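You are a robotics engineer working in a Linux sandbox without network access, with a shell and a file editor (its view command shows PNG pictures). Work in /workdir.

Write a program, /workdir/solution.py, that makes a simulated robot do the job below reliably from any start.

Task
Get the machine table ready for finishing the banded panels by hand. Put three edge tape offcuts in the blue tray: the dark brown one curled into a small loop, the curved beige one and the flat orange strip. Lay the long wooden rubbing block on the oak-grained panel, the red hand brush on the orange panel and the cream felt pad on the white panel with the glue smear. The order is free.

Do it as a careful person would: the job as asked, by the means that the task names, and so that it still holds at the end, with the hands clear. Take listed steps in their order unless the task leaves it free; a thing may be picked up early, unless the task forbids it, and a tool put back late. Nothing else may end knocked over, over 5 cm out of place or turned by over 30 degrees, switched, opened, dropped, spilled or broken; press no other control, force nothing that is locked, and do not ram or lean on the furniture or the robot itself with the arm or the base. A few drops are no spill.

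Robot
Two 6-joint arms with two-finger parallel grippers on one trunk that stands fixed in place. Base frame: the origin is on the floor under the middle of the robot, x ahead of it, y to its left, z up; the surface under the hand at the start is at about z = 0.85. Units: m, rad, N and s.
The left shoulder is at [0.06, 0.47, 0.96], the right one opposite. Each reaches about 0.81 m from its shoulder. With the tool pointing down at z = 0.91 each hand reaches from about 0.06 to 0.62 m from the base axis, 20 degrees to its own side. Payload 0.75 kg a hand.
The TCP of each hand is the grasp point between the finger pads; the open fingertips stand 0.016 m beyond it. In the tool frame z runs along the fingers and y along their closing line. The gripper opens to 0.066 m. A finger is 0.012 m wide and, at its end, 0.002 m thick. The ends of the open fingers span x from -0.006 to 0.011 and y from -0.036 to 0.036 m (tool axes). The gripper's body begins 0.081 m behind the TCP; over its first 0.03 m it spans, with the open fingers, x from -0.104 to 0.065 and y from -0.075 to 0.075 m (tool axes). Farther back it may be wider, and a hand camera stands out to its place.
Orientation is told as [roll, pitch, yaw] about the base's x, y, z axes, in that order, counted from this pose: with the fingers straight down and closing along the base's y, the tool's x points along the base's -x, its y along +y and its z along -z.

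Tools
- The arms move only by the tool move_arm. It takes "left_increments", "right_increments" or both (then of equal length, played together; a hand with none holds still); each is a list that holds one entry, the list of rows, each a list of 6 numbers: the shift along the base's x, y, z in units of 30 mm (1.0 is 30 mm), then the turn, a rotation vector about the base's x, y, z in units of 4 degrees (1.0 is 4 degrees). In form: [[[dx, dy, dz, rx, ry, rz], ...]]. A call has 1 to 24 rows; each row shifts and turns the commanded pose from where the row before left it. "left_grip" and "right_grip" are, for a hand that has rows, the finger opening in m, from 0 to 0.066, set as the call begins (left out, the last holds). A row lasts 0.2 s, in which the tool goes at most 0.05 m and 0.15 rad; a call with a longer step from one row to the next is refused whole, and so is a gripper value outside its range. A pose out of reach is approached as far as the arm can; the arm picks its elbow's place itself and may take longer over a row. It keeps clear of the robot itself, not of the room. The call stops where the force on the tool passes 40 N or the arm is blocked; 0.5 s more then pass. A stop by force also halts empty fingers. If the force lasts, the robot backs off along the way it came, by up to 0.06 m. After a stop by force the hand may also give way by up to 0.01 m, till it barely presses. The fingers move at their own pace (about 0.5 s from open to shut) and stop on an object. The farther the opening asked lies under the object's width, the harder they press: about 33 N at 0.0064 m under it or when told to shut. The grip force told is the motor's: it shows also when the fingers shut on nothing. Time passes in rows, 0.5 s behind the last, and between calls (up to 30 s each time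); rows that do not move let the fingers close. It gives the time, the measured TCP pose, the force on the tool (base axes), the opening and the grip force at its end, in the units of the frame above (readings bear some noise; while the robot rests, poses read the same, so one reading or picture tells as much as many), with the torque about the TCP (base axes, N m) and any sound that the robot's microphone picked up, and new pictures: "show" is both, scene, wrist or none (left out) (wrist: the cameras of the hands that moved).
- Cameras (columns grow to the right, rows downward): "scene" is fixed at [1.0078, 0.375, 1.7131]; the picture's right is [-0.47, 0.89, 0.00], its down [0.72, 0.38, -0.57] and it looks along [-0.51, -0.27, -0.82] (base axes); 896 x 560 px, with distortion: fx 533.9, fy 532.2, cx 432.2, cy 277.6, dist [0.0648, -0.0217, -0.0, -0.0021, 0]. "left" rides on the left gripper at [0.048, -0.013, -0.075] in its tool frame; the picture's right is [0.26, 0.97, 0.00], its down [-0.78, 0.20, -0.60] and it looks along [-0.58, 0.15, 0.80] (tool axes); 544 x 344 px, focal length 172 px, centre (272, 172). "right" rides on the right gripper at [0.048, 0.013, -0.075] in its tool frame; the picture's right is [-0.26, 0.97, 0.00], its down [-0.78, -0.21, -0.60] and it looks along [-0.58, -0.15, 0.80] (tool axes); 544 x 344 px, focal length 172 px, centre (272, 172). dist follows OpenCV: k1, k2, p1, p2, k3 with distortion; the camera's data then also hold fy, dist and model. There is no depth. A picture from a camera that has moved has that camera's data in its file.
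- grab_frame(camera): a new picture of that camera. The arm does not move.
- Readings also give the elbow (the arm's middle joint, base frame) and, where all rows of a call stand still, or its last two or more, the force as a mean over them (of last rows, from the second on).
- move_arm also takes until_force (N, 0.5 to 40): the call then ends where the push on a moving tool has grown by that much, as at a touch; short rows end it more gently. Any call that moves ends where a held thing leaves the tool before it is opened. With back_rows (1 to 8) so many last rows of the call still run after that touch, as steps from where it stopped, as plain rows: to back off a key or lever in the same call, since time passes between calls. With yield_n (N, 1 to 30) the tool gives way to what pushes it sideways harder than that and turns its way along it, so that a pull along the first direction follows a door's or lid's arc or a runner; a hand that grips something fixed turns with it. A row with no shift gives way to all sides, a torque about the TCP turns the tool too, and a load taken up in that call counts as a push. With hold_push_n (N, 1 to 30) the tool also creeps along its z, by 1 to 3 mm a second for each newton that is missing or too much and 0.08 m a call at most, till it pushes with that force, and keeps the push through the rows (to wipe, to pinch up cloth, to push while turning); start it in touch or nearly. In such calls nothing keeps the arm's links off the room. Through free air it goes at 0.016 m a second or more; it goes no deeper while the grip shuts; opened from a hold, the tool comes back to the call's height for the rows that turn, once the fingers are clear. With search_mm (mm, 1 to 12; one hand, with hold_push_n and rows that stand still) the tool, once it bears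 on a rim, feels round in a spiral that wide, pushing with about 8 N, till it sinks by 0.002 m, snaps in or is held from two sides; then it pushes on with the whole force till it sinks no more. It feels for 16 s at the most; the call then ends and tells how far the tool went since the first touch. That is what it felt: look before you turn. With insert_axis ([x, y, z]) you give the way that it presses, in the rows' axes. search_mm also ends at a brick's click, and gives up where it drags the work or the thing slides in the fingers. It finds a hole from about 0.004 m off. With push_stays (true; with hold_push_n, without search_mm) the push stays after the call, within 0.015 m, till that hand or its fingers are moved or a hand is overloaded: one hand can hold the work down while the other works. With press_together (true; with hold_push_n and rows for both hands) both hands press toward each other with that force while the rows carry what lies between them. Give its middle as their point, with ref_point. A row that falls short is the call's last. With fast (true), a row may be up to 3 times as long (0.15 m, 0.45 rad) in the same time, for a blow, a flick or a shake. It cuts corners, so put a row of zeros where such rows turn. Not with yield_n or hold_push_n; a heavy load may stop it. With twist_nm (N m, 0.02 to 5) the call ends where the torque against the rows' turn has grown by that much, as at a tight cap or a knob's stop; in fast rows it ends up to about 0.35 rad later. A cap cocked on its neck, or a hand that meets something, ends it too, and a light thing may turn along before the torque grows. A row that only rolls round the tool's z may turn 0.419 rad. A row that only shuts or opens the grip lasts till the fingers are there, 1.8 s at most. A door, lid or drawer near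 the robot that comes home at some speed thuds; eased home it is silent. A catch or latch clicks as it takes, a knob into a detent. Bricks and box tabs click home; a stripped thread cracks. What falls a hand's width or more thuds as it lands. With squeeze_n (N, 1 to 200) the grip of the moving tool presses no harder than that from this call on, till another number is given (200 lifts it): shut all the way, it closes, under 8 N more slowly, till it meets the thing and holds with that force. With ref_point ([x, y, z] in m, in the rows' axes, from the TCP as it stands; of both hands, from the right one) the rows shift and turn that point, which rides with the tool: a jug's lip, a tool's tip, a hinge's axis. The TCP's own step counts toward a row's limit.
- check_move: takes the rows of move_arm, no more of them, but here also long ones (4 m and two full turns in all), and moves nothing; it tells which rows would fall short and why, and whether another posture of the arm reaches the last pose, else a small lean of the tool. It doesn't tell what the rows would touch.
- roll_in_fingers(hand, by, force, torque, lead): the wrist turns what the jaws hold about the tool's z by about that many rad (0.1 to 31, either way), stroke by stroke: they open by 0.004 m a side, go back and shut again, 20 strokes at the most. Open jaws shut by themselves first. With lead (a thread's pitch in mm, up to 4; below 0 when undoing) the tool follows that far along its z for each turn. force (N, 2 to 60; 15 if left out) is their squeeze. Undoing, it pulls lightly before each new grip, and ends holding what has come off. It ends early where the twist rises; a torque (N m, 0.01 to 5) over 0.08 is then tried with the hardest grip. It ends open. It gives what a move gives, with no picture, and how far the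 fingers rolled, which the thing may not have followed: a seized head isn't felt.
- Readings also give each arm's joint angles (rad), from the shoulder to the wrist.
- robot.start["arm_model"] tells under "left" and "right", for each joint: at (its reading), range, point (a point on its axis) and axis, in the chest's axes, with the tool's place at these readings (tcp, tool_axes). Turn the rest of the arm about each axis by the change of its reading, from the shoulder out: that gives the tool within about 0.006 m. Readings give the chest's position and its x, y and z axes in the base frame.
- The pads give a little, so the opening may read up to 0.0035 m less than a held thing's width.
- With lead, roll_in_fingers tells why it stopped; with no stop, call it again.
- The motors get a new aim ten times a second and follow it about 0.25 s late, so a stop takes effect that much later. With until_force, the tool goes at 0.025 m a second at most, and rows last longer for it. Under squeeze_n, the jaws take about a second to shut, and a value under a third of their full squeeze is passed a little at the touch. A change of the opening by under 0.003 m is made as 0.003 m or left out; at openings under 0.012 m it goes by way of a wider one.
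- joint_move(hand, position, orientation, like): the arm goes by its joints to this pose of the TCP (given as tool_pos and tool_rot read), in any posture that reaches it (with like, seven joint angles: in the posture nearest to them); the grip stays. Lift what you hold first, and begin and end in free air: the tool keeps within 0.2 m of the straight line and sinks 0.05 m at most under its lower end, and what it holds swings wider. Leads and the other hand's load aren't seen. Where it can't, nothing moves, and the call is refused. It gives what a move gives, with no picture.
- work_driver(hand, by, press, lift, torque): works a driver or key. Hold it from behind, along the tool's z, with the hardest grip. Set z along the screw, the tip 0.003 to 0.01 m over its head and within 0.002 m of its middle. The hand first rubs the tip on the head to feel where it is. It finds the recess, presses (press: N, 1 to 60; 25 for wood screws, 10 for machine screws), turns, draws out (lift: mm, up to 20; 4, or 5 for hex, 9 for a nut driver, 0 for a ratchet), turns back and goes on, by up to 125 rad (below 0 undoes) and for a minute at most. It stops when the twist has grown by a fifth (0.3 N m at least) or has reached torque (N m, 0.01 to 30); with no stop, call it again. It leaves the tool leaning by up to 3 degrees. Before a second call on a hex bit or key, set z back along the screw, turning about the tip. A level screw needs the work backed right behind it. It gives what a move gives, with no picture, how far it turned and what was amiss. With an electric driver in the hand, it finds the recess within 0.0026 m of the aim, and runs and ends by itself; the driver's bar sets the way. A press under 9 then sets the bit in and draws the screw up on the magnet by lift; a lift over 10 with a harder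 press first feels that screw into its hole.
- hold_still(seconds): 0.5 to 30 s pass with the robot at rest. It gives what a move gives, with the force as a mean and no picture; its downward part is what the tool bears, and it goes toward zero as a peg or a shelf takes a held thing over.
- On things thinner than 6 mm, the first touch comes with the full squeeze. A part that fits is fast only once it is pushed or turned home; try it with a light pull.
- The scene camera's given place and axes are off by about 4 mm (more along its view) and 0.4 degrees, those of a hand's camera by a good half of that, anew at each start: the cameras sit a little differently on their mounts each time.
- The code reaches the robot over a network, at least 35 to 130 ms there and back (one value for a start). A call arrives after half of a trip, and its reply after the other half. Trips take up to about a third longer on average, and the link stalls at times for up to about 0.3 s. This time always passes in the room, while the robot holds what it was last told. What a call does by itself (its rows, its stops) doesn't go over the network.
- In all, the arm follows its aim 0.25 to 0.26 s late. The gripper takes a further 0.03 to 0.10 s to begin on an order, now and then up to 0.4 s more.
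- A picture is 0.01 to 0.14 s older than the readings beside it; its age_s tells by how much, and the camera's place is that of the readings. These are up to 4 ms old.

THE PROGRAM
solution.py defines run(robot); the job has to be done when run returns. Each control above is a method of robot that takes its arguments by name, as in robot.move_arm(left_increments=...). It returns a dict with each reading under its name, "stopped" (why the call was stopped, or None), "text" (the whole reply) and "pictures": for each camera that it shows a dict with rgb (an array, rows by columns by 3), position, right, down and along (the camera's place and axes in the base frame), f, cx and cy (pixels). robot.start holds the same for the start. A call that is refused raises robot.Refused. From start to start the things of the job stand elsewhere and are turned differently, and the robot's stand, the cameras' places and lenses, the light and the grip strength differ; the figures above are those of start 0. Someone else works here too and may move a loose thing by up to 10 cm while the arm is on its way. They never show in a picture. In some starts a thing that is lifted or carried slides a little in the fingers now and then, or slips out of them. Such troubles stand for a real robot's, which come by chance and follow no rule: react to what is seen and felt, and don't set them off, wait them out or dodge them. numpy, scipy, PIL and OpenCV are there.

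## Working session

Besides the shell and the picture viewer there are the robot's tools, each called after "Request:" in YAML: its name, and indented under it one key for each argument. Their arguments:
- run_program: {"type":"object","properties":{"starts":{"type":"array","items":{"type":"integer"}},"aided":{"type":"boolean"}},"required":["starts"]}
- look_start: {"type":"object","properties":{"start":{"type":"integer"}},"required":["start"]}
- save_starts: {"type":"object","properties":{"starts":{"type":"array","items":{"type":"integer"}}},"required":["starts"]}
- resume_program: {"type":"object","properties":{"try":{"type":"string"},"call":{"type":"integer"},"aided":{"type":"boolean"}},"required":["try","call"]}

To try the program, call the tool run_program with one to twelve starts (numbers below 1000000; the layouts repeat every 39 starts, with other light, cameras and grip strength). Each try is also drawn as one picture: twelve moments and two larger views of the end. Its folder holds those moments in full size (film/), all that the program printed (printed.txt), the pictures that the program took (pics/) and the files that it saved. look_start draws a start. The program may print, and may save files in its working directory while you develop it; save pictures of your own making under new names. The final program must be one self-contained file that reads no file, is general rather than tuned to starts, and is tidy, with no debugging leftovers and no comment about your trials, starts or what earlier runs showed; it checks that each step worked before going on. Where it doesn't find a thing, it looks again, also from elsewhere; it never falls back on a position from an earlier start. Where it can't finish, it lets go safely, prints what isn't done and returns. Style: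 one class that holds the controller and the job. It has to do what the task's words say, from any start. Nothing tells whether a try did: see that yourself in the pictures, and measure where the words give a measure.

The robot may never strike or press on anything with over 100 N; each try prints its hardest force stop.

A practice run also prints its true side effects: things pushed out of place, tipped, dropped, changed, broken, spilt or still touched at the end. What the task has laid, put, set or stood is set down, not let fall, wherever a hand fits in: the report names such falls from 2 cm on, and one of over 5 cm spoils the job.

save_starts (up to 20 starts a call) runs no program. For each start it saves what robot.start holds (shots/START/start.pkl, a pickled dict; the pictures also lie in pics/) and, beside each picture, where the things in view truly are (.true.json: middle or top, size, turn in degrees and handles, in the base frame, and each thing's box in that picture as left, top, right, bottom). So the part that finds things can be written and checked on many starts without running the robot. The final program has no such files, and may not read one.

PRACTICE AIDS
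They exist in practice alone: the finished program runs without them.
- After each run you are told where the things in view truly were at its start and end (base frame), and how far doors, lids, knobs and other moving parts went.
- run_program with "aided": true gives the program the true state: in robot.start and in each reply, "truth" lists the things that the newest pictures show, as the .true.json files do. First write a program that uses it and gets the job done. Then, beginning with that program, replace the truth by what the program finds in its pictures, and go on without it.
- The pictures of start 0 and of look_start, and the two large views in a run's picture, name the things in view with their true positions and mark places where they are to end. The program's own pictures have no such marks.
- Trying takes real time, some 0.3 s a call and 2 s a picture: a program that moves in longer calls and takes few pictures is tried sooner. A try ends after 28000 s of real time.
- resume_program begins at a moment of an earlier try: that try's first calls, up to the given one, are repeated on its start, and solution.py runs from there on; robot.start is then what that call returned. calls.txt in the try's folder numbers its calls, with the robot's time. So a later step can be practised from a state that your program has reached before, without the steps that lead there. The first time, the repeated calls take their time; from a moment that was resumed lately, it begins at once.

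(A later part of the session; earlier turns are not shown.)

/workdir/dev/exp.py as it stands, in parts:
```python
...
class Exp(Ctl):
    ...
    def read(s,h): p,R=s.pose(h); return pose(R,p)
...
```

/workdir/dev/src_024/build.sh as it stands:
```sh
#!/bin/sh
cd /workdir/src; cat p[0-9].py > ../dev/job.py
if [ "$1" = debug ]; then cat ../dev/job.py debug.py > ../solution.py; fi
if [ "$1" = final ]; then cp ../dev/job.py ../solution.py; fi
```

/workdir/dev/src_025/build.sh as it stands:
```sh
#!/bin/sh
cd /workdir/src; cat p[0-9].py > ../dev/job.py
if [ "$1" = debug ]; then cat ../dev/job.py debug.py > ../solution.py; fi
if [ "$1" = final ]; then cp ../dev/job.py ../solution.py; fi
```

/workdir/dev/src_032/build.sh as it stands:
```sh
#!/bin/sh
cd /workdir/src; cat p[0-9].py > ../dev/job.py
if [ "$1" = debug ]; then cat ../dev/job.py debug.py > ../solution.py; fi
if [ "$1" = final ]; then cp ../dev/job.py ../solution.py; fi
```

```bash
cd /workdir; cat src/p5.py
```

```text
# ---------------------------------------------------------------- the job

STILL = [0.0] * 6
ROW_UNITS = np.repeat([0.03, 4 * DEG], 3)
PARKING = {'left': tool_pose(0.3, 0.4, 1.06, -35 * DEG, 30 * DEG),
           'right': tool_pose(0.3, -0.4, 1.06, 35 * DEG, 30 * DEG)}
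VIEWPOINTS = [(0.42, -0.2), (0.42, 0.15), (0.27, 0.05), (0.27, -0.2), (0.3, 0.35), (0.55, -0.3), (0.55, 0.3)]
WIDE_OPEN = 0.066
TOUCH = 2  # N on the table; pressed harder, the fingertips jam as they open or shut
MOST_TRIES = 6
MOST_LAYINGS = 5  # in one grip
HIGHEST_COST = 45  # a dearer plan would bump into something


class Job:
    """The controller for both arms, and the job that it does with them.

    A step that does not work out raises RuntimeError; the job then looks round and plans anew.
    """

    def __init__(self, robot):
        self.robot, self.reply = robot, robot.start
        self.flaws = {hand: np.zeros(9) for hand in SHOULDERS}  # how far each joint and the arm lie off their readings
        self.doubt = {hand: np.diag(FLAWS ** 2) for hand in SHOULDERS}  # the covariance of those flaws
        self.lead = {hand: np.zeros(6) for hand in SHOULDERS}  # how far the aim runs ahead of each joint
        self.mounts, self.table_tints = {}, {}
        self.scene_camera = self.edge = self.held = None
        self.clutter = np.full(GRID.shape[:2], TABLE, np.float32)
        self.things, self.taken, self.laid = {}, set(), set()
        self.seen = dict.fromkeys(SHAPES, 0.0)  # each thing's best merit since the last look round
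        self.tries = dict.fromkeys(GOALS, 0)
        self.tried = []  # where the tool was sent to take a thing, and where things would not go down

    # ------------------------------------------------------------ moving

    def reading(self, hand):
        rotation = Rotation.from_euler('xyz', self.reply[hand + '_tool_rot']).as_matrix() @ DOWN
        return pose(rotation, self.reply[hand + '_tool_pos'])

    def joints(self, hand):
        return joints_for(hand, self.reading(hand))[0]

    def tool_at(self, hand, joints):
        """Where the tool truly is when the joints read so."""
        return pose(position=self.flaws[hand][6:]) @ frame_for(hand, joints + self.flaws[hand][:6])

    def joints_at(self, hand, tool):
        """What the joints read when the tool is truly there, or as near to it as the arm should stretch."""
        return joints_for(hand, pose(position=-self.flaws[hand][6:]) @ tool, LONGEST_SPAN)[0] - self.flaws[hand][:6]

    def tool(self, hand):
        return self.tool_at(hand, self.joints(hand))

    def width(self, hand):
        return self.reply[hand + '_width']

    def leans(self, hand):
        """Whether the hand bears on something with more force than the joints' friction can feign."""
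        return self.reply[hand + '_contact_force'][2] > 14

    def carried_points(self, hand, opening=None):
        """Points on the hand and under its load, in the tool's axes."""
        load = [apply(self.held.grip, self.held.thing.shape.underside)] if self.held and self.held.hand == hand else []
        return np.vstack([hand_points(opening or self.width(hand))] + load)

    def command(self, hand, rows, grip=None, **options):
        """Send rows of steps, in m and rad, and keep track of what the hand holds."""
        if grip is not None:
            options[hand + '_grip'] = float(min(grip, WIDE_OPEN))
        for first in range(0, len(rows), 24):
            options[hand + '_increments'] = [(np.array(rows[first:first + 24]) / ROW_UNITS).tolist()]
            try:
                self.reply = self.robot.move_arm(**options)
            except self.robot.Refused as refusal:
                raise RuntimeError(f'a move was refused: {refusal}') from refusal
            if self.held:
                self.held.thing.pose = self.tool(self.held.hand) @ self.held.grip
            if self.reply['stopped'] or 'hold_push_n' in options:
                self.lead[hand] = np.zeros(6)
            if self.reply['stopped']:
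                if 'left the tool' in self.reply['stopped']:
                    if not self.held:
                        return
                    self.forget_load()
                raise RuntimeError(self.reply['stopped'])

    def follow(self, hand, frames, **options):
        """Take the tool through the poses, each joint's aim leading it by its stiction."""
        joints = self.joints(hand)
        aim, rows = frame_for(hand, joints + self.lead[hand]), []
        for frame in frames:
            change = (self.joints_at(hand, frame) - joints + np.pi) % (2 * np.pi) - np.pi
            joints = joints + change
            self.lead[hand] = np.clip(self.lead[hand] + 8 * change, -STICTION, STICTION)
            for ahead in line(aim, frame_for(hand, joints + self.lead[hand]), 0.045, 0.14):
                rows.append(between(aim, ahead))
                aim = ahead
        self.command(hand, rows, **options)

    def settle(self, hand, target, rounds=4, shift=0.002):
        """Go straight to the target and correct what is missing, but do not lean on what is touched."""
        for _ in range(rounds):
            self.follow(hand, line(self.tool(hand), target, 0.012, 0.06))
            if near_to(self.tool(hand), target, shift, 0.02) or self.leans(hand):
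                break

    def rise(self, hand, height):
        self.settle(hand, raised(self.tool(hand), height), 2, 0.006)

    def travel(self, hand, target, opening=None):
        """Go over everything in the way to above the target: a load as low as is safe, an empty hand well clear."""
        first, last = self.joints(hand), self.joints_at(hand, target)
        count = int(max(abs(last - first) * [24, 16, 10, 9, 9, 9])) + 2
        frames = np.array([self.tool_at(hand, joints) for joints in np.linspace(first, last, count)])
        if self.held:  # it stays over the table, where it could be taken again after a slip
            inward = (np.linalg.inv(self.edge.pose) @ frames @ self.held.grip)[:, :1, 3]
            frames[:, :3, 3] += np.maximum(0.055 - inward, 0) * self.edge.pose[:3, 0]
        cloud = apply(frames, self.carried_points(hand, opening))
        lowest = cloud[..., 2].min(axis=1)
        heights = cv2.dilate(height_map(self.resting(), self.clutter), np.ones((17, 17)))
        margins = 0.028 + 0.1 * np.linalg.norm(cloud[..., :2] - frames[:, None, :2, 3], axis=2)
        level = (lowest + (heights[cells(cloud)] + margins - cloud[..., 2]).max(axis=1)).max()
        if self.held:  # after a failed laying, the load may hang lower than it seems
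            level += 0.005 * max(self.held.layings - 1, 0)
        else:
            level = max(level, TABLE + 0.11)
        frames = raised(frames, np.maximum(level - lowest, 0))
        self.follow(hand, line(self.tool(hand), frames[0]) + list(frames[1:]), grip=opening)
        self.settle(hand, frames[-1], 1)

    def park(self, hand):
        if not near_to(self.tool(hand), PARKING[hand], 0.04, 0.2):
            self.travel(hand, PARKING[hand], WIDE_OPEN)

    def make_way_for(self, hand):
        self.park('left' if hand == 'right' else 'right')

    # ------------------------------------------------------------ seeing

    def resting(self, but=None):
        return [thing for thing in self.things.values()
                if thing.name != but and not (self.held and thing is self.held.thing)]

    def fingers(self, hand, tool):
        return [body(f'finger {side}', FINGERS[side], tool @ pose(position=(0, side * self.width(hand) / 2, 0)))
                for side in FINGERS]

    def fit(self, view, camera_play=(0.0, 0.0), limit=0.0):
        """Fit the camera and the resting things to the view, and look nearby for those that have moved."""
        things, expected = self.resting(), view.pose
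        for second_round in (False, True):
            view.pose, before = expected, [thing.pose for thing in things]
            sharp = [np.linalg.norm(thing.pose[:3, 3] - view.pose[:3, 3]) < 0.003 * view.focal[0] for thing in things]
            for thing, is_sharp in zip(things, sharp):
                play = level_play(0.002, 0.012) if thing.name in SUPPORTS else level_play(0.005, 0.08)
                thing.play = is_sharp * play
            locate_camera(view, things, camera_play, limit)
            moved = False
            for thing, frame, is_sharp in zip(things, before, sharp):
                if thing.match < 0.4:
                    thing.pose = frame
                if thing.match < 0.55 and thing.share > 0.3 and is_sharp and not second_round:
                    moved |= self.find(thing.name, view, thing.match + 0.15, thing.pose)
            if not moved:
                break
        for thing in things:
            self.seen[thing.name] = max(self.seen[thing.name], merit_of(thing))

    def find(self, name, view, least=0.0, near=None, thorough=False, witnesses=()):
        """Search the view for a fit of the thing with at least that merit. What lies on a support moves with it."""
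        found = search(view, name, self.resting(but=name), near, thorough, witnesses)
        if not found or merit_of(found) < least or self.clutter[cells(found.pose[:3, 3])] > TABLE + 0.06:
            return False
        thing = self.things.setdefault(name, found)
        surprise = ramp(np.linalg.norm(found.pose[:2, 3] - thing.pose[:2, 3]), 0.12, 0.3)
        if self.is_done(name) and not is_on(self.things[GOALS[name]], found):
            surprise = max(surprise, 0.8)
        if merit_of(found) < 0.62 + 0.25 * surprise:
            return False
        if found.shape.period == np.pi and found.pose[:3, 0] @ thing.pose[:3, 0] < 0:
            found.pose = found.pose @ flat(0, 0, np.pi)
        for other in self.resting(but=name):
            if GOALS.get(other.name) == name and self.is_done(other.name):
                other.pose = found.pose @ np.linalg.inv(thing.pose) @ other.pose
        vars(thing).update(vars(found))
        self.seen[name] = merit_of(found)
        return True

    def locate_scene_camera(self, view):
        """Fit the fixed camera to the gaudy things first: until then, any pale patch may outdo the white panel."""
        for names in (['tray', 'orange panel', 'oak panel', 'brush', 'block'], SUPPORTS):
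            for name in names:
                self.find(name, view)
            for thing in self.resting():
                thing.play = level_play(0.03, 0.05)
            refine(view, self.resting(), [], (0.008, 0.01))
        self.scene_camera = view.pose

    def overview(self):
        """Bring the things and the table's edge up to date with the fixed camera."""
        picture = self.robot.grab_frame(camera='scene')['pictures']['scene']
        if self.scene_camera is None:
            self.locate_scene_camera(make_view(picture, camera_pose(picture)))
        view = make_view(picture, self.scene_camera, self.things.values())
        self.fit(view)
        self.edge = body('edge', None, find_edge(view, flat(0.26, 0, 0, TABLE), 0.14, 0.35, 8 * DEG)[0])
        return view

    def hand_view(self, hand, **options):
        """A new view from the hand's camera, in which the fingers and their load count as hidden."""
        self.command(hand, [STILL], show='wrist', **options)
        picture, reading = self.reply['pictures'][hand], self.reading(hand)
        if hand not in self.mounts:
            view = make_view(picture, camera_pose(picture))
            refine(view, self.fingers(hand, reading), [], (0.002, 0.001), (8, 5, 3, 3))
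            self.mounts[hand] = np.linalg.inv(reading) @ view.pose
        view = make_view(picture, self.tool(hand) @ self.mounts[hand], self.things.values(), self.table_tints.get(hand))
        self.table_tints[hand] = view.table
        view.clear *= 1 - cv2.dilate(silhouettes(view, self.fingers(hand, self.tool(hand))), np.ones((5, 5)))
        if self.held:
            self.see_load(view)
            self.check_load()
            view.clear *= 1 - cv2.dilate(silhouettes(view, [self.held.thing]), np.ones((15, 15)))
        return view

    def look(self, hand, **options):
        """See with the hand's camera where the hand, the things round it and its load are."""
        first = hand not in self.mounts
        view = self.hand_view(hand, **options)
        self.fit(view, (0.015, 0.03) if first else (0.005, 0.015), (10 if first else 4) * DEG)
        self.correct(hand, view.pose @ np.linalg.inv(self.mounts[hand]))
        return view

    def correct(self, hand, tool):
        """Learn the arm's flaws from the tool's true pose, by a step of a Kalman filter."""
        slopes = jacobian(hand, self.joints(hand) + self.flaws[hand][:6])
        doubt = self.doubt[hand] + np.diag(DRIFT ** 2)
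        gain = doubt @ slopes.T @ np.linalg.inv(slopes @ doubt @ slopes.T + np.diag(SIGHT ** 2))
        self.flaws[hand] += gain @ between(self.tool(hand), tool)
        self.doubt[hand] = doubt - gain @ slopes @ doubt
        if self.held:
            self.held.thing.pose = self.tool(self.held.hand) @ self.held.grip

    def see_load(self, view):
        """See how the held thing sits in the fingers: it can swing between them, and slide far down.

        The fit misleads for a squashed thing, and for thin tape with the tray's offcuts behind it.
        """
        thing, tool = self.held.thing, self.tool(self.held.hand)
        thing.pose, thing.play = tool @ self.held.grip, np.zeros((6, 6))
        refine(view, [thing], [], spans=(3,))
        unmoved = thing.match
        shifts, spins = tool[:3, :3] * (0.006, 0.001, 0.005), tool[:3, :3] * (0.04, thing.shape.swing, 0.04)
        swings = np.cross(spins.T, thing.pose[:3, 3] - tool[:3, 3]).T
        thing.play = np.block([[shifts, swings], [np.zeros((3, 3)), spins]])
        spans = (12, 9, 6, 4, 3, 3)
        refine(view, [thing], [], spans=spans)
        for sag in (0.0, 0.008, 0.016, 0.024):
            if thing.match < 0.85 and thing.shape.size[2] > 0.03:
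                trial = copy(thing)
                trial.pose = raised(tool @ self.held.first_grip, -sag)
                refine(view, [trial], [], spans=spans)
                if trial.match > max(0.7, thing.match + 0.15):
                    vars(thing).update(vars(trial))
        misleading = thing.shape.soft or (thing.shape.width < 0.002 and self.held.layings > 0)
        if thing.match > max(0.5, unmoved + 0.12) and not misleading:
            self.held.grip = np.linalg.inv(tool) @ thing.pose
        thing.pose, thing.match = tool @ self.held.grip, max(thing.match, unmoved)

    def check_load(self):
        """Make sure that the thing is still held. Tape on its edge is too thin for the fingers' width alone to tell."""
        thing, form = self.held.thing, self.held.thing.shape
        shut = self.width(self.held.hand) < max(0.7 * form.width, form.shut + 0.001)
        if shut and (form.width > 0.002 or thing.match < 0.4):
            self.forget_load()
            raise RuntimeError(f'the {thing.name} is not in the fingers')

    def survey(self):
< truncated lines 279-299 >
...  for x, y in VIEWPOINTS:
            if any(self.seen[name] < 0.55 and name not in self.laid for name in self.doubtful()):
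                self.find_doubtful([self.look_from_above(x, y)], thorough=True)

    def doubtful(self):
        return [name for name, merit in self.seen.items() if merit < (0.35 if name in self.laid else 0.72)]

    def find_doubtful(self, views, thorough=False):
        """Search the views for the things in doubt. Those after the first, from the hands, are also witnesses."""
        for name in SHAPES:
            for near in [self.things[name].pose, None] if name in self.laid else [None]:
                for view in views:
                    if name in self.doubtful():
                        self.find(name, view, self.seen[name] + 0.05, near, thorough, views[1:])

    def look_from_above(self, x, y):
        hand = 'left' if y > 0 else 'right'
        away = np.array([x, y]) - SHOULDERS[hand][:2]
        x, y = SHOULDERS[hand][:2] + unit(away) * np.clip(np.linalg.norm(away) + 0.01, 0.3, 0.66)
        self.make_way_for(hand)
        self.travel(hand, tool_pose(x, y, TABLE + 0.14, np.arctan2(away[1], away[0]),
                                    35 * DEG * ramp(np.linalg.norm(away), 0.4, 0.66)), WIDE_OPEN)
        return self.look(hand)

    def align_to_hands(self, views):
        """Shift all that was seen so that it agrees with the hands' readings, which are truer than the fixed camera."""
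        shift = np.mean([self.reading(hand) - self.tool(hand) for hand in SHOULDERS], axis=0)[:3, 3] * (1, 1, 0)
        for item in self.resting() + views + [self.edge]:
            item.pose = pose(position=shift) @ item.pose
        self.scene_camera = views[0].pose
        for flaws in self.flaws.values():
            flaws[6:] += shift

    # ------------------------------------------------------------ handling

    def choices(self, thing):
        """The spots on the thing's goal and, for when those are out of reach, on the table."""
        goal, heights = self.things[GOALS[thing.name]], height_map(self.resting(but=thing.name), self.clutter)
        shared = thing.name in ('curve', 'loop') and not self.laid & {'curve', 'loop'}
        spots = spots_on(goal, thing, heights, shared)
        spots.costs += wariness(spots.poses, self.tried)
        detour = 12 + 6 * self.tries[thing.name]
        return [spots, spots_on_table(self.edge, self.things.values(), goal, thing, heights, detour)]

    def plan(self, thing, ignored=()):
        """How to take the thing. The flat strip can only be taken where it overhangs, so it is first slid there."""
        others = [other for other in self.resting(but=thing.name) if other.name not in ignored]
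        heights, holds = height_map(others, self.clutter), thing.shape.holds
        if thing.name == 'strip':
            holds = holds[apply(np.linalg.inv(self.edge.pose) @ thing.pose, at_height(holds[:, :2], 0))[:, 0] < -0.008]
            if not len(holds):
                return plan_slide(thing, self.edge, heights, self.tried)
        ways = grasps(thing, holds, thing.shape.tips, distance_field(heights, thing.pose[2, 3]), self.tried)
        return plan_carry(thing, ways, self.choices(thing))

    def reach_for(self, thing, way, short=0.0):
        """Bring the open fingers round the thing, correcting by sight on the way down."""
        hand, planned = way.hand, thing.pose
        self.tried.append(planned @ way.grasp)
        self.make_way_for(hand)
        self.travel(hand, planned @ way.grasp, way.opening)
        above = thing.shape.size[2] + 0.016 - (way.grasp @ np.r_[FINGERTIP, 1])[2]
        for stage, height in enumerate((above, above, short)):
            self.look(hand)
            if (thing.match < 0.4 or thing.share < 0.15) and (stage or thing.share > 0.5):
                raise RuntimeError(f'the {thing.name} is not where it was seen')
            if not near_to(planned, thing.pose, 0.012, 0.2):
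                raise RuntimeError(f'the {thing.name} has moved')
            if near_to(self.tool(hand), raised(thing.pose @ way.grasp, above), 0.004, 0.04):
                height = short
            self.settle(hand, raised(thing.pose @ way.grasp, height))
            if height == short:
                break
        if (abs(between(self.tool(hand), raised(thing.pose @ way.grasp, short))[:3]) > (0.01, 0.01, 0.007)).any():
            raise RuntimeError(f'the fingers did not get round the {thing.name}')

    def close_on(self, thing, way, opening, **options):
        """Shut the fingers, which brings the thing to the middle between them."""
        self.command(way.hand, [STILL] * 4, grip=opening, squeeze_n=12 if thing.shape.soft else 200, **options)
        width, force = self.width(way.hand), self.reply[way.hand + '_finger_force']
        if (width < opening + 0.0006 and force < 0.8) if opening else width < 0.7 * thing.shape.width - 0.001:
            raise RuntimeError(f'the fingers shut beside the {thing.name}')
        missed = np.linalg.inv(self.tool(way.hand)) @ thing.pose @ way.grasp
        grip = pose(position=missed[:3, 3] * (1, 0, 1)) @ np.linalg.inv(way.grasp)
        self.held = SimpleNamespace(hand=way.hand, thing=thing, grip=grip, first_grip=grip,
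                                    origin=self.tool(way.hand), layings=0)
        self.taken.add(thing.name)
        self.laid.discard(thing.name)

    def forget_load(self):
        """The thing has left the fingers and should lie level below where it was."""
        thing, self.held = self.held.thing, None
        x, y = thing.pose[:2, 3]
        thing.pose = flat(x, y, yaw_of(thing.pose), floor_height(self.resting(), thing.pose[None, :3, 3])[0])

    def release(self):
        hand, form = self.held.hand, self.held.thing.shape
        self.forget_load()
        width = max(self.width(hand), form.width)
        if form.size[2] > 0.05:  # a tall thing settles between the fingers first, lest it topple
            self.command(hand, [STILL] * 6, grip=width + 0.005)
        self.command(hand, [STILL] * 3, grip=width + 0.012)
        self.rise(hand, form.size[2] + 0.045)

    def put_back(self):
        """Set the held thing down where it was taken, which is known to bear it."""
        hand = self.held.hand
        self.travel(hand, self.held.origin)
        self.look(hand)
        points = apply(self.tool(hand), self.carried_points(hand))
        gap = (points[:, 2] - height_map(self.resting(), self.clutter)[cells(points)]).min()
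        self.settle(hand, raised(self.tool(hand), -max(gap, 0)))
        self.laid.add(self.held.thing.name)
        self.release()

    def pick(self, thing, way):
        self.reach_for(thing, way)
        easing = {'hold_push_n': TOUCH} if self.leans(way.hand) else {}
        if easing:
            self.command(way.hand, [STILL] * 4, **easing)
        self.close_on(thing, way, thing.shape.shut, **easing)
        floor = thing.pose[2, 3]
        for _ in range(3):  # a thing that swings in the fingers is slow to come clear
            self.rise(way.hand, 0.03)
            self.look(way.hand)
            if apply(thing.pose, thing.shape.underside)[:, 2].min() > floor + 0.012:
                break

    def lay(self):
        """Carry the held thing to its goal and set it down there."""
        hand, thing, grip = self.held.hand, self.held.thing, self.held.grip
        spot = plan_laying(self.held, self.tool(hand), self.flaws[hand][6:], self.choices(thing))
        self.held.layings += 1
        if not np.isfinite(spot.cost) or self.held.layings > MOST_LAYINGS:
            self.put_back()
            raise RuntimeError(f'the {thing.name} could not be laid from this grip')
        base, planned = spot.base, spot.base.pose
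        self.travel(hand, planned @ spot.local @ np.linalg.inv(grip))
        for height in (0.016, -0.001):
            self.look(hand)
            if (base.share > 0.15 and base.match < 0.4) or not near_to(planned, base.pose, 0.012, 0.1):
                raise RuntimeError(f'the {base.name} has moved')
            if not near_to(grip, self.held.grip, 0.012, 0.2):
                raise RuntimeError(f'the {thing.name} has shifted in the fingers')
            target = base.pose @ spot.local @ np.linalg.inv(self.held.grip)
            lowest = apply(target, self.carried_points(hand))[:, 2].min()
            target = raised(target, spot.floor + height - lowest)
            self.settle(hand, target)
        if base.name != 'tray':  # what stops it early again and again on flat ground is that ground
            target = raised(target, np.clip(self.tool(hand)[2, 3] - target[2, 3], 0, 0.008 * (self.held.layings - 1)))
        if not near_to(self.tool(hand), target, 0.012, 0.15):
            self.tried.append(base.pose @ spot.local)
            raise RuntimeError(f'the {thing.name} did not get down to its place')
        self.laid.add(thing.name)
        self.release()
        self.look(hand)
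        if thing.match < 0.3:
            raise RuntimeError(f'the {thing.name} is not seen where it was laid')

    def slide(self, strip, plan):
        """Guide the strip between the fingertips, which stay on the table, until it overhangs the edge."""
        hand = plan.way.hand
        self.reach_for(strip, plan.way, short=0.002)
        self.command(hand, [STILL] * 4, hold_push_n=TOUCH)
        self.close_on(strip, plan.way, 0.0205, hold_push_n=TOUCH)
        via, end = plan.stops
        try:
            for stop in [via, nudged(end, np.r_[0.025 * self.edge.pose[:3, 0], 0, 0, 0])] + 4 * [end]:
                step = between(strip.pose, stop) * (1, 1, 0, 0, 0, 1)
                if abs(step[0]) < 0.003 and abs(step[1]) < 0.01 and abs(step[5]) < 0.15:
                    continue
                frames = [self.tool(hand)] + [frame @ np.linalg.inv(self.held.grip)
                                              for frame in line(strip.pose, nudged(strip.pose, step), 0.01)]
                self.command(hand, [between(*pair) for pair in zip(frames, frames[1:])], hold_push_n=5)
                self.watch_slide(hand)
        finally:
            if self.held:
                self.release()
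        self.look(hand)

    def watch_slide(self, hand):
        """See that the strip is still between the fingertips, and that the table's edge is no nearer than thought."""
        strip = self.held.thing
        inward, along = (np.linalg.inv(self.edge.pose) @ strip.pose)[:2, 3]
        if inward > 0.08:
            self.look(hand, hold_push_n=TOUCH)
        else:
            tips = apply(self.tool(hand), finger_points(self.width(hand)))
            self.correct(hand, raised(self.tool(hand), TABLE - tips[:, 2].min()))
            expected = self.edge.pose @ flat(0, along, 0)
            found, clearness = find_edge(self.hand_view(hand, hold_push_n=TOUCH), expected, 0.025, 0.15, 4 * DEG)
            nearer = (np.linalg.inv(expected) @ found)[0, 3] - 0.004  # its lit front can make it seem farther
            if clearness > 0.35 and nearer > 0:
                self.correct(hand, pose(position=-nearer * expected[:3, 0]) @ self.tool(hand))
        if strip.match < 0.45 and self.width(hand) < strip.shape.width - 0.0008:
            raise RuntimeError('the strip did not come along')

    # ------------------------------------------------------------ the whole job

    def is_done(self, name):
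        """Whether the thing was laid and is still on its goal. An offcut that slipped into the tray is left there."""
        handled = self.taken if GOALS.get(name) == 'tray' else self.laid
        return name in handled and is_on(self.things[GOALS[name]], self.things[name])

    def open_steps(self):
        return [name for name, goal in GOALS.items() if min(self.seen[name], self.seen[goal]) > 0.4
                and not self.is_done(name) and self.tries[name] < MOST_TRIES]

    def next_step(self):
        """The first thing that the others hardly hinder, else the easiest; one that has often failed waits."""
        self.overview()
        options = []
        for name in self.open_steps():
            plan = self.plan(self.things[name])
            cost = plan.cost + 3 * max(self.tries[name] - 2, 0)
            if cost < 8 or cost < self.plan(self.things[name], ignored=self.open_steps()).cost + 1:
                return name, plan
            options.append((cost, name, plan))
        return min(options, key=lambda option: option[0], default=(0, None, None))[1:]

    def work(self):
        """Do one step: lay what is held, or else slide or take the next thing."""
        if self.held:
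            self.tries[self.held.thing.name] += 0.5
            self.lay()
            return
        name, plan = self.next_step()
        if name:
            self.tries[name] += 0.5
            if plan.cost > HIGHEST_COST:
                self.tries[name] += 2
                raise RuntimeError(f'there is no safe way to get at the {name}')
            if hasattr(plan, 'stops'):
                self.slide(self.things[name], plan)
            else:
                self.pick(self.things[name], plan.way)

    def recover(self):
        """Get clear after a step that failed, and see how things stand."""
        if self.held:
            self.rise(self.held.hand, 0.01)
            self.overview()
            self.look(self.held.hand)
            return
        self.lift_hands()
        self.survey()

    def lift_hands(self):
        for hand in SHOULDERS:
            if self.tool(hand)[2, 3] < TABLE + 0.11:
                self.command(hand, [STILL] * 3, grip=self.width(hand) + 0.016)
                self.rise(hand, TABLE + 0.13 - self.tool(hand)[2, 3])

    def run(self):
        step = self.survey
        for _ in range(120):
            try:
                step()
            except RuntimeError as trouble:
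                print(f'Trying again: {trouble}.')
                step = self.recover
                continue
            if self.held or self.open_steps():
                step = self.work
            elif step == self.work:
                step = self.survey
            else:
                break
        self.finish()

    def finish(self):
        """Leave the hands empty and clear, and tell what is not done."""
        try:
            if self.held:
                self.put_back()
            self.lift_hands()
            for hand in SHOULDERS:
                self.park(hand)
        except RuntimeError as trouble:
            print(f'The hands could not be parked: {trouble}.')
        for name, goal in GOALS.items():
            if not self.is_done(name):
                print(f'Not done: the {name} has not been laid {"in" if goal == "tray" else "on"} the {goal}.')
            elif self.seen[name] < 0.35:
                print(f'Not confirmed: the {name} was laid, but is not seen at the end.')
        if all(self.is_done(name) and self.seen[name] >= 0.35 for name in GOALS):
            print('Done: all six things are seen in their places.')


def run(robot):
    Job(robot).run()
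```

```bash
cd /workdir; grep -n "^KIND\|^DROP\|^PRELAID" src/debug.py; sh src/build.sh debug; python -c "import ast;ast.parse(open('solution.py').read())"; wc -l solution.py; ls runs | tail -5
```

```text
139:PRELAID = set()
140:DROP = 0
141:KIND = Logged
1661 solution.py
037_start235
038_start227
039_start227
040_start227
041_start227
```

Request:
run_program:
  starts: [227,232,217,220]
  aided: true

```text
start 227: the program ran to its end; ended at 303 s after 196 calls; force stops 0; side effects: none; picture: runs/042_start227/film.png
truly, at the start (base frame, m): curled dark offcut middle [0.311, 0.02, 0.859], turned -12.0 degrees; blue offcut tray middle [0.472, -0.052, 0.872], turned 105.0 degrees; curled tape offcut middle [0.319, -0.1, 0.861], turned -28.0 degrees; wooden rubbing block middle [0.422, -0.304, 0.866], turned 171.0 degrees; oak drawer panel middle [0.695, -0.19, 0.859], turned 90.0 degrees; hand brush middle [0.347, 0.209, 0.889], turned -14.0 degrees; orange shelf panel middle [0.699, 0.174, 0.859], turned 173.0 degrees; hard felt pad middle [0.313, -0.211, 0.862], turned -170.0 degrees; white door panel middle [0.535, -0.44, 0.859], turned 0.0 degrees; tape offcut middle [0.43, -0.218, 0.85], turned -69.0 degrees; tape offcut middle [0.431, -0.05, 0.854], turned 105.0 degrees; tape offcut middle [0.458, -0.055, 0.854], turned 105.0 degrees; tape offcut middle [0.482, -0.04, 0.854], turned 105.0 degrees; part label middle [0.695, -0.19, 0.868], turned 90.0 degrees; tool drawer middle [0.362, -0.297, 0.677], slid to 0.0 (shut 0.0, open 0.34); spares drawer middle [0.362, 0.163, 0.677], slid to 0.0 (shut 0.0, open 0.34)
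truly, at the end (base frame, m): curled dark offcut middle [0.498, -0.076, 0.864], turned -109.0 degrees; blue offcut tray middle [0.472, -0.052, 0.872], turned 105.0 degrees; curled tape offcut middle [0.44, -0.068, 0.866], turned -86.0 degrees; wooden rubbing block middle [0.695, -0.209, 0.884], turned -134.0 degrees; oak drawer panel middle [0.695, -0.19, 0.859], turned 90.0 degrees; hand brush middle [0.634, 0.193, 0.907], turned -38.0 degrees; orange shelf panel middle [0.699, 0.174, 0.859], turned 173.0 degrees; hard felt pad middle [0.525, -0.439, 0.88], turned 150.0 degrees; white door panel middle [0.535, -0.44, 0.859], turned 0.0 degrees; tape offcut middle [0.489, -0.043, 0.855], turned 16.0 degrees; glue pot lid middle [0.62, 0.44, 0.976], turned to -0.0 degrees (shut 0.0, open 105.0); ring spanner middle [0.433, 0.673, 0.854], turned -155.0 degrees; pressure roller middle [0.63, 0.308, 0.884], turned to 0.0 degrees (shut 0.0, open 360.0); tool drawer middle [0.362, -0.297, 0.677], slid to 0.0 (shut 0.0, open 0.34); shelf label middle [0.625, 0.224, 0.868], turned 173.0 degrees; glue roller middle [0.686, 0.322, 0.884], turned to 0.0 degrees (shut 0.0, open 360.0)
truly, parts that move: tool drawer slides from 0 (shut) to 340 (open) mm: 0 at the start, 0 to 0 on the way, 0 at the end; spares drawer slides from 0 (shut) to 340 (open) mm: 0 at the start, 0 to 0 on the way, 0 at the end; glue pot lid turns from 0 (shut) to 105 (open) degrees: -0 at the start, -0 to -0 on the way, -0 at the end; pressure roller turns from 0 (shut) to 360 (open) degrees: 0 at the start, 0 to 0 on the way, 0 at the end; main switch turns from 0 (shut) to 60 (open) degrees: 60 at the start, 60 to 60 on the way, 60 at the end; glue roller turns from 0 (shut) to 360 (open) degrees: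 0 at the start, 0 to 0 on the way, 0 at the end
Trying again: the block has moved.
Done: all six things are seen in their places.

start 232: the program ran to its end; ended at 328 s after 212 calls; force stops 0; side effects: tape offcut was let fall 2 cm into its place; picture: runs/042_start232/film.png
truly, at the start (base frame, m): curled dark offcut middle [0.51, 0.203, 0.859], turned -161.0 degrees; blue offcut tray middle [0.514, -0.031, 0.872], turned -90.0 degrees; curled tape offcut middle [0.266, -0.023, 0.861], turned 83.0 degrees; wooden rubbing block middle [0.464, -0.21, 0.866], turned 0.0 degrees; oak drawer panel middle [0.674, -0.09, 0.859], turned 90.0 degrees; hand brush middle [0.497, 0.407, 0.889], turned -87.0 degrees; orange shelf panel middle [0.779, 0.224, 0.859], turned 166.0 degrees; hard felt pad middle [0.316, -0.174, 0.862], turned -84.0 degrees; white door panel middle [0.599, -0.34, 0.859], turned 174.0 degrees; tape offcut middle [0.406, -0.104, 0.85], turned 112.0 degrees; ring spanner middle [0.433, 0.773, 0.854], turned -155.0 degrees; green tie film roll middle [0.491, 0.85, 0.886], turned 0.0 degrees; tape offcut middle [0.501, -0.04, 0.854], turned -90.0 degrees; tape offcut middle [0.528, -0.032, 0.854], turned -90.0 degrees; glue pot lid middle [0.62, 0.54, 0.976], turned to -0.0 degrees (shut 0.0, open 105.0); tape offcut middle [0.553, -0.044, 0.854], turned -90.0 degrees
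truly, at the end (base frame, m): curled dark offcut middle [0.495, -0.021, 0.876], turned 120.0 degrees; blue offcut tray middle [0.513, -0.03, 0.872], turned -90.0 degrees; curled tape offcut middle [0.538, -0.054, 0.866], turned 57.0 degrees; wooden rubbing block middle [0.674, -0.139, 0.884], turned 45.0 degrees; oak drawer panel middle [0.674, -0.09, 0.859], turned 90.0 degrees; hand brush middle [0.782, 0.222, 0.907], turned 173.0 degrees; orange shelf panel middle [0.779, 0.224, 0.859], turned 166.0 degrees; hard felt pad middle [0.577, -0.338, 0.88], turned -133.0 degrees; white door panel middle [0.599, -0.34, 0.859], turned 174.0 degrees; tape offcut middle [0.534, -0.045, 0.855], turned -170.0 degrees; glue pot lid middle [0.62, 0.54, 0.976], turned to -0.0 degrees (shut 0.0, open 105.0); pressure roller middle [0.63, 0.408, 0.884], turned to 0.0 degrees (shut 0.0, open 360.0); spares drawer middle [0.362, 0.263, 0.677], slid to 0.0 (shut 0.0, open 0.34); glue roller middle [0.686, 0.422, 0.884], turned to 0.0 degrees (shut 0.0, open 360.0); ring spanner middle [0.433, 0.773, 0.854], turned -155.0 degrees; tool drawer middle [0.362, -0.197, 0.677], slid to 0.0 (shut 0.0, open 0.34)
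truly, parts that move: glue pot lid turns from 0 (shut) to 105 (open) degrees: -0 at the start, -0 to -0 on the way, -0 at the end; pressure roller turns from 0 (shut) to 360 (open) degrees: 0 at the start, 0 to 0 on the way, 0 at the end; tool drawer slides from 0 (shut) to 340 (open) mm: 0 at the start, 0 to 0 on the way, 0 at the end; glue roller turns from 0 (shut) to 360 (open) degrees: 0 at the start, 0 to 0 on the way, 0 at the end; spares drawer slides from 0 (shut) to 340 (open) mm: 0 at the start, 0 to 0 on the way, 0 at the end; emergency stop button slides from 0 (shut) to 8 (open) mm: 0 at the start, 0 to 0 on the way, 0 at the end
Trying again: the brush has shifted in the fingers.
Done: all six things are seen in their places.

start 217: the program ran to its end; ended at 342 s after 209 calls; force stops 0; side effects: none; picture: runs/042_start217/film.png
truly, at the start (base frame, m): curled dark offcut middle [0.413, 0.227, 0.859], turned -82.0 degrees; blue offcut tray middle [0.47, 0.01, 0.872], turned 90.0 degrees; curled tape offcut middle [0.31, 0.102, 0.861], turned 69.0 degrees; wooden rubbing block middle [0.43, -0.21, 0.866], turned 0.0 degrees; oak drawer panel middle [0.64, -0.09, 0.859], turned 90.0 degrees; hand brush middle [0.503, 0.394, 0.889], turned -88.0 degrees; orange shelf panel middle [0.75, 0.23, 0.859], turned -146.0 degrees; hard felt pad middle [0.342, -0.121, 0.862], turned -179.0 degrees; white door panel middle [0.48, -0.34, 0.859], turned 0.0 degrees; tape offcut middle [0.502, -0.112, 0.85], turned -154.0 degrees; tape offcut middle [0.431, 0.023, 0.854], turned 90.0 degrees; tape offcut middle [0.456, 0.011, 0.854], turned 90.0 degrees; tape offcut middle [0.483, 0.019, 0.854], turned 90.0 degrees; part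 label middle [0.64, -0.09, 0.868], turned 90.0 degrees; tool drawer middle [0.412, -0.147, 0.677], slid to 0.0 (shut 0.0, open 0.34)
truly, at the end (base frame, m): curled dark offcut middle [0.487, 0.011, 0.865], turned -67.0 degrees; blue offcut tray middle [0.47, 0.01, 0.872], turned 90.0 degrees; curled tape offcut middle [0.429, 0.026, 0.866], turned -101.0 degrees; wooden rubbing block middle [0.641, -0.1, 0.885], turned 52.0 degrees; oak drawer panel middle [0.64, -0.09, 0.859], turned 90.0 degrees; hand brush middle [0.742, 0.22, 0.907], turned -177.0 degrees; orange shelf panel middle [0.75, 0.23, 0.859], turned -146.0 degrees; hard felt pad middle [0.481, -0.34, 0.88], turned 150.0 degrees; white door panel middle [0.48, -0.34, 0.859], turned 0.0 degrees; tape offcut middle [0.473, 0.028, 0.855], turned 86.0 degrees; spares drawer middle [0.412, 0.313, 0.677], slid to 0.0 (shut 0.0, open 0.34); glue pot lid middle [0.67, 0.59, 0.976], turned to -0.0 degrees (shut 0.0, open 105.0); pressure roller middle [0.68, 0.458, 0.884], turned to 0.0 degrees (shut 0.0, open 360.0)
truly, parts that move: tool drawer slides from 0 (shut) to 340 (open) mm: 0 at the start, 0 to 0 on the way, 0 at the end; spares drawer slides from 0 (shut) to 340 (open) mm: 0 at the start, 0 to 0 on the way, 0 at the end; glue pot lid turns from 0 (shut) to 105 (open) degrees: -0 at the start, -0 to -0 on the way, -0 at the end; pressure roller turns from 0 (shut) to 360 (open) degrees: 0 at the start, 0 to 0 on the way, 0 at the end; glue roller turns from 0 (shut) to 360 (open) degrees: 0 at the start, 0 to 0 on the way, 0 at the end; main switch turns from 0 (shut) to 60 (open) degrees: 60 at the start, 60 to 60 on the way, 60 at the end
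Trying again: the loop is not where it was seen.
Done: all six things are seen in their places.

start 220: the program ran to its end; ended at 253 s after 174 calls; force stops 0; side effects: none; picture: runs/042_start220/film.png
truly, at the start (base frame, m): curled dark offcut middle [0.482, 0.064, 0.859], turned 60.0 degrees; blue offcut tray middle [0.463, -0.099, 0.872], turned 173.0 degrees; curled tape offcut middle [0.29, -0.103, 0.861], turned -130.0 degrees; wooden rubbing block middle [0.342, -0.355, 0.866], turned 82.0 degrees; oak drawer panel middle [0.692, -0.19, 0.859], turned 90.0 degrees; hand brush middle [0.399, 0.216, 0.889], turned 6.0 degrees; orange shelf panel middle [0.729, 0.173, 0.859], turned -1.0 degrees; hard felt pad middle [0.432, -0.258, 0.862], turned 176.0 degrees; white door panel middle [0.583, -0.452, 0.859], turned 166.0 degrees; tape offcut middle [0.557, -0.284, 0.85], turned -179.0 degrees; tape offcut middle [0.446, -0.136, 0.854], turned 173.0 degrees; tape offcut middle [0.46, -0.113, 0.854], turned 173.0 degrees; tape offcut middle [0.455, -0.085, 0.854], turned 173.0 degrees; part label middle [0.692, -0.19, 0.868], turned 90.0 degrees; tool drawer middle [0.362, -0.297, 0.677], slid to 0.0 (shut 0.0, open 0.34); spares drawer middle [0.362, 0.163, 0.677], slid to 0.0 (shut 0.0, open 0.34)
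truly, at the end (base frame, m): curled dark offcut middle [0.481, -0.105, 0.865], turned -7.0 degrees; blue offcut tray middle [0.463, -0.098, 0.872], turned 174.0 degrees; curled tape offcut middle [0.463, -0.056, 0.865], turned 169.0 degrees; wooden rubbing block middle [0.694, -0.19, 0.884], turned 52.0 degrees; oak drawer panel middle [0.692, -0.19, 0.859], turned 90.0 degrees; hand brush middle [0.646, 0.199, 0.907], turned -40.0 degrees; orange shelf panel middle [0.729, 0.173, 0.859], turned -1.0 degrees; hard felt pad middle [0.583, -0.45, 0.88], turned 151.0 degrees; white door panel middle [0.583, -0.452, 0.859], turned 166.0 degrees; tape offcut middle [0.466, -0.096, 0.855], turned 174.0 degrees; glue pot lid middle [0.62, 0.44, 0.976], turned to -0.0 degrees (shut 0.0, open 105.0); ring spanner middle [0.433, 0.673, 0.854], turned -155.0 degrees; tape offcut middle [0.446, -0.135, 0.854], turned 174.0 degrees; pressure roller middle [0.63, 0.308, 0.884], turned to 0.0 degrees (shut 0.0, open 360.0); tape offcut middle [0.461, -0.112, 0.854], turned 174.0 degrees; tool drawer middle [0.362, -0.297, 0.677], slid to 0.0 (shut 0.0, open 0.34)
truly, parts that move: tool drawer slides from 0 (shut) to 340 (open) mm: 0 at the start, 0 to 0 on the way, 0 at the end; spares drawer slides from 0 (shut) to 340 (open) mm: 0 at the start, 0 to 0 on the way, 0 at the end; glue pot lid turns from 0 (shut) to 105 (open) degrees: -0 at the start, -0 to -0 on the way, -0 at the end; pressure roller turns from 0 (shut) to 360 (open) degrees: 0 at the start, 0 to 0 on the way, 0 at the end; glue roller turns from 0 (shut) to 360 (open) degrees: 0 at the start, 0 to 0 on the way, 0 at the end; wing screw turns from 0 (shut) to 180 (open) degrees: 0 at the start, 0 to 0 on the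 way, 0 at the end
Done: all six things are seen in their places.
```

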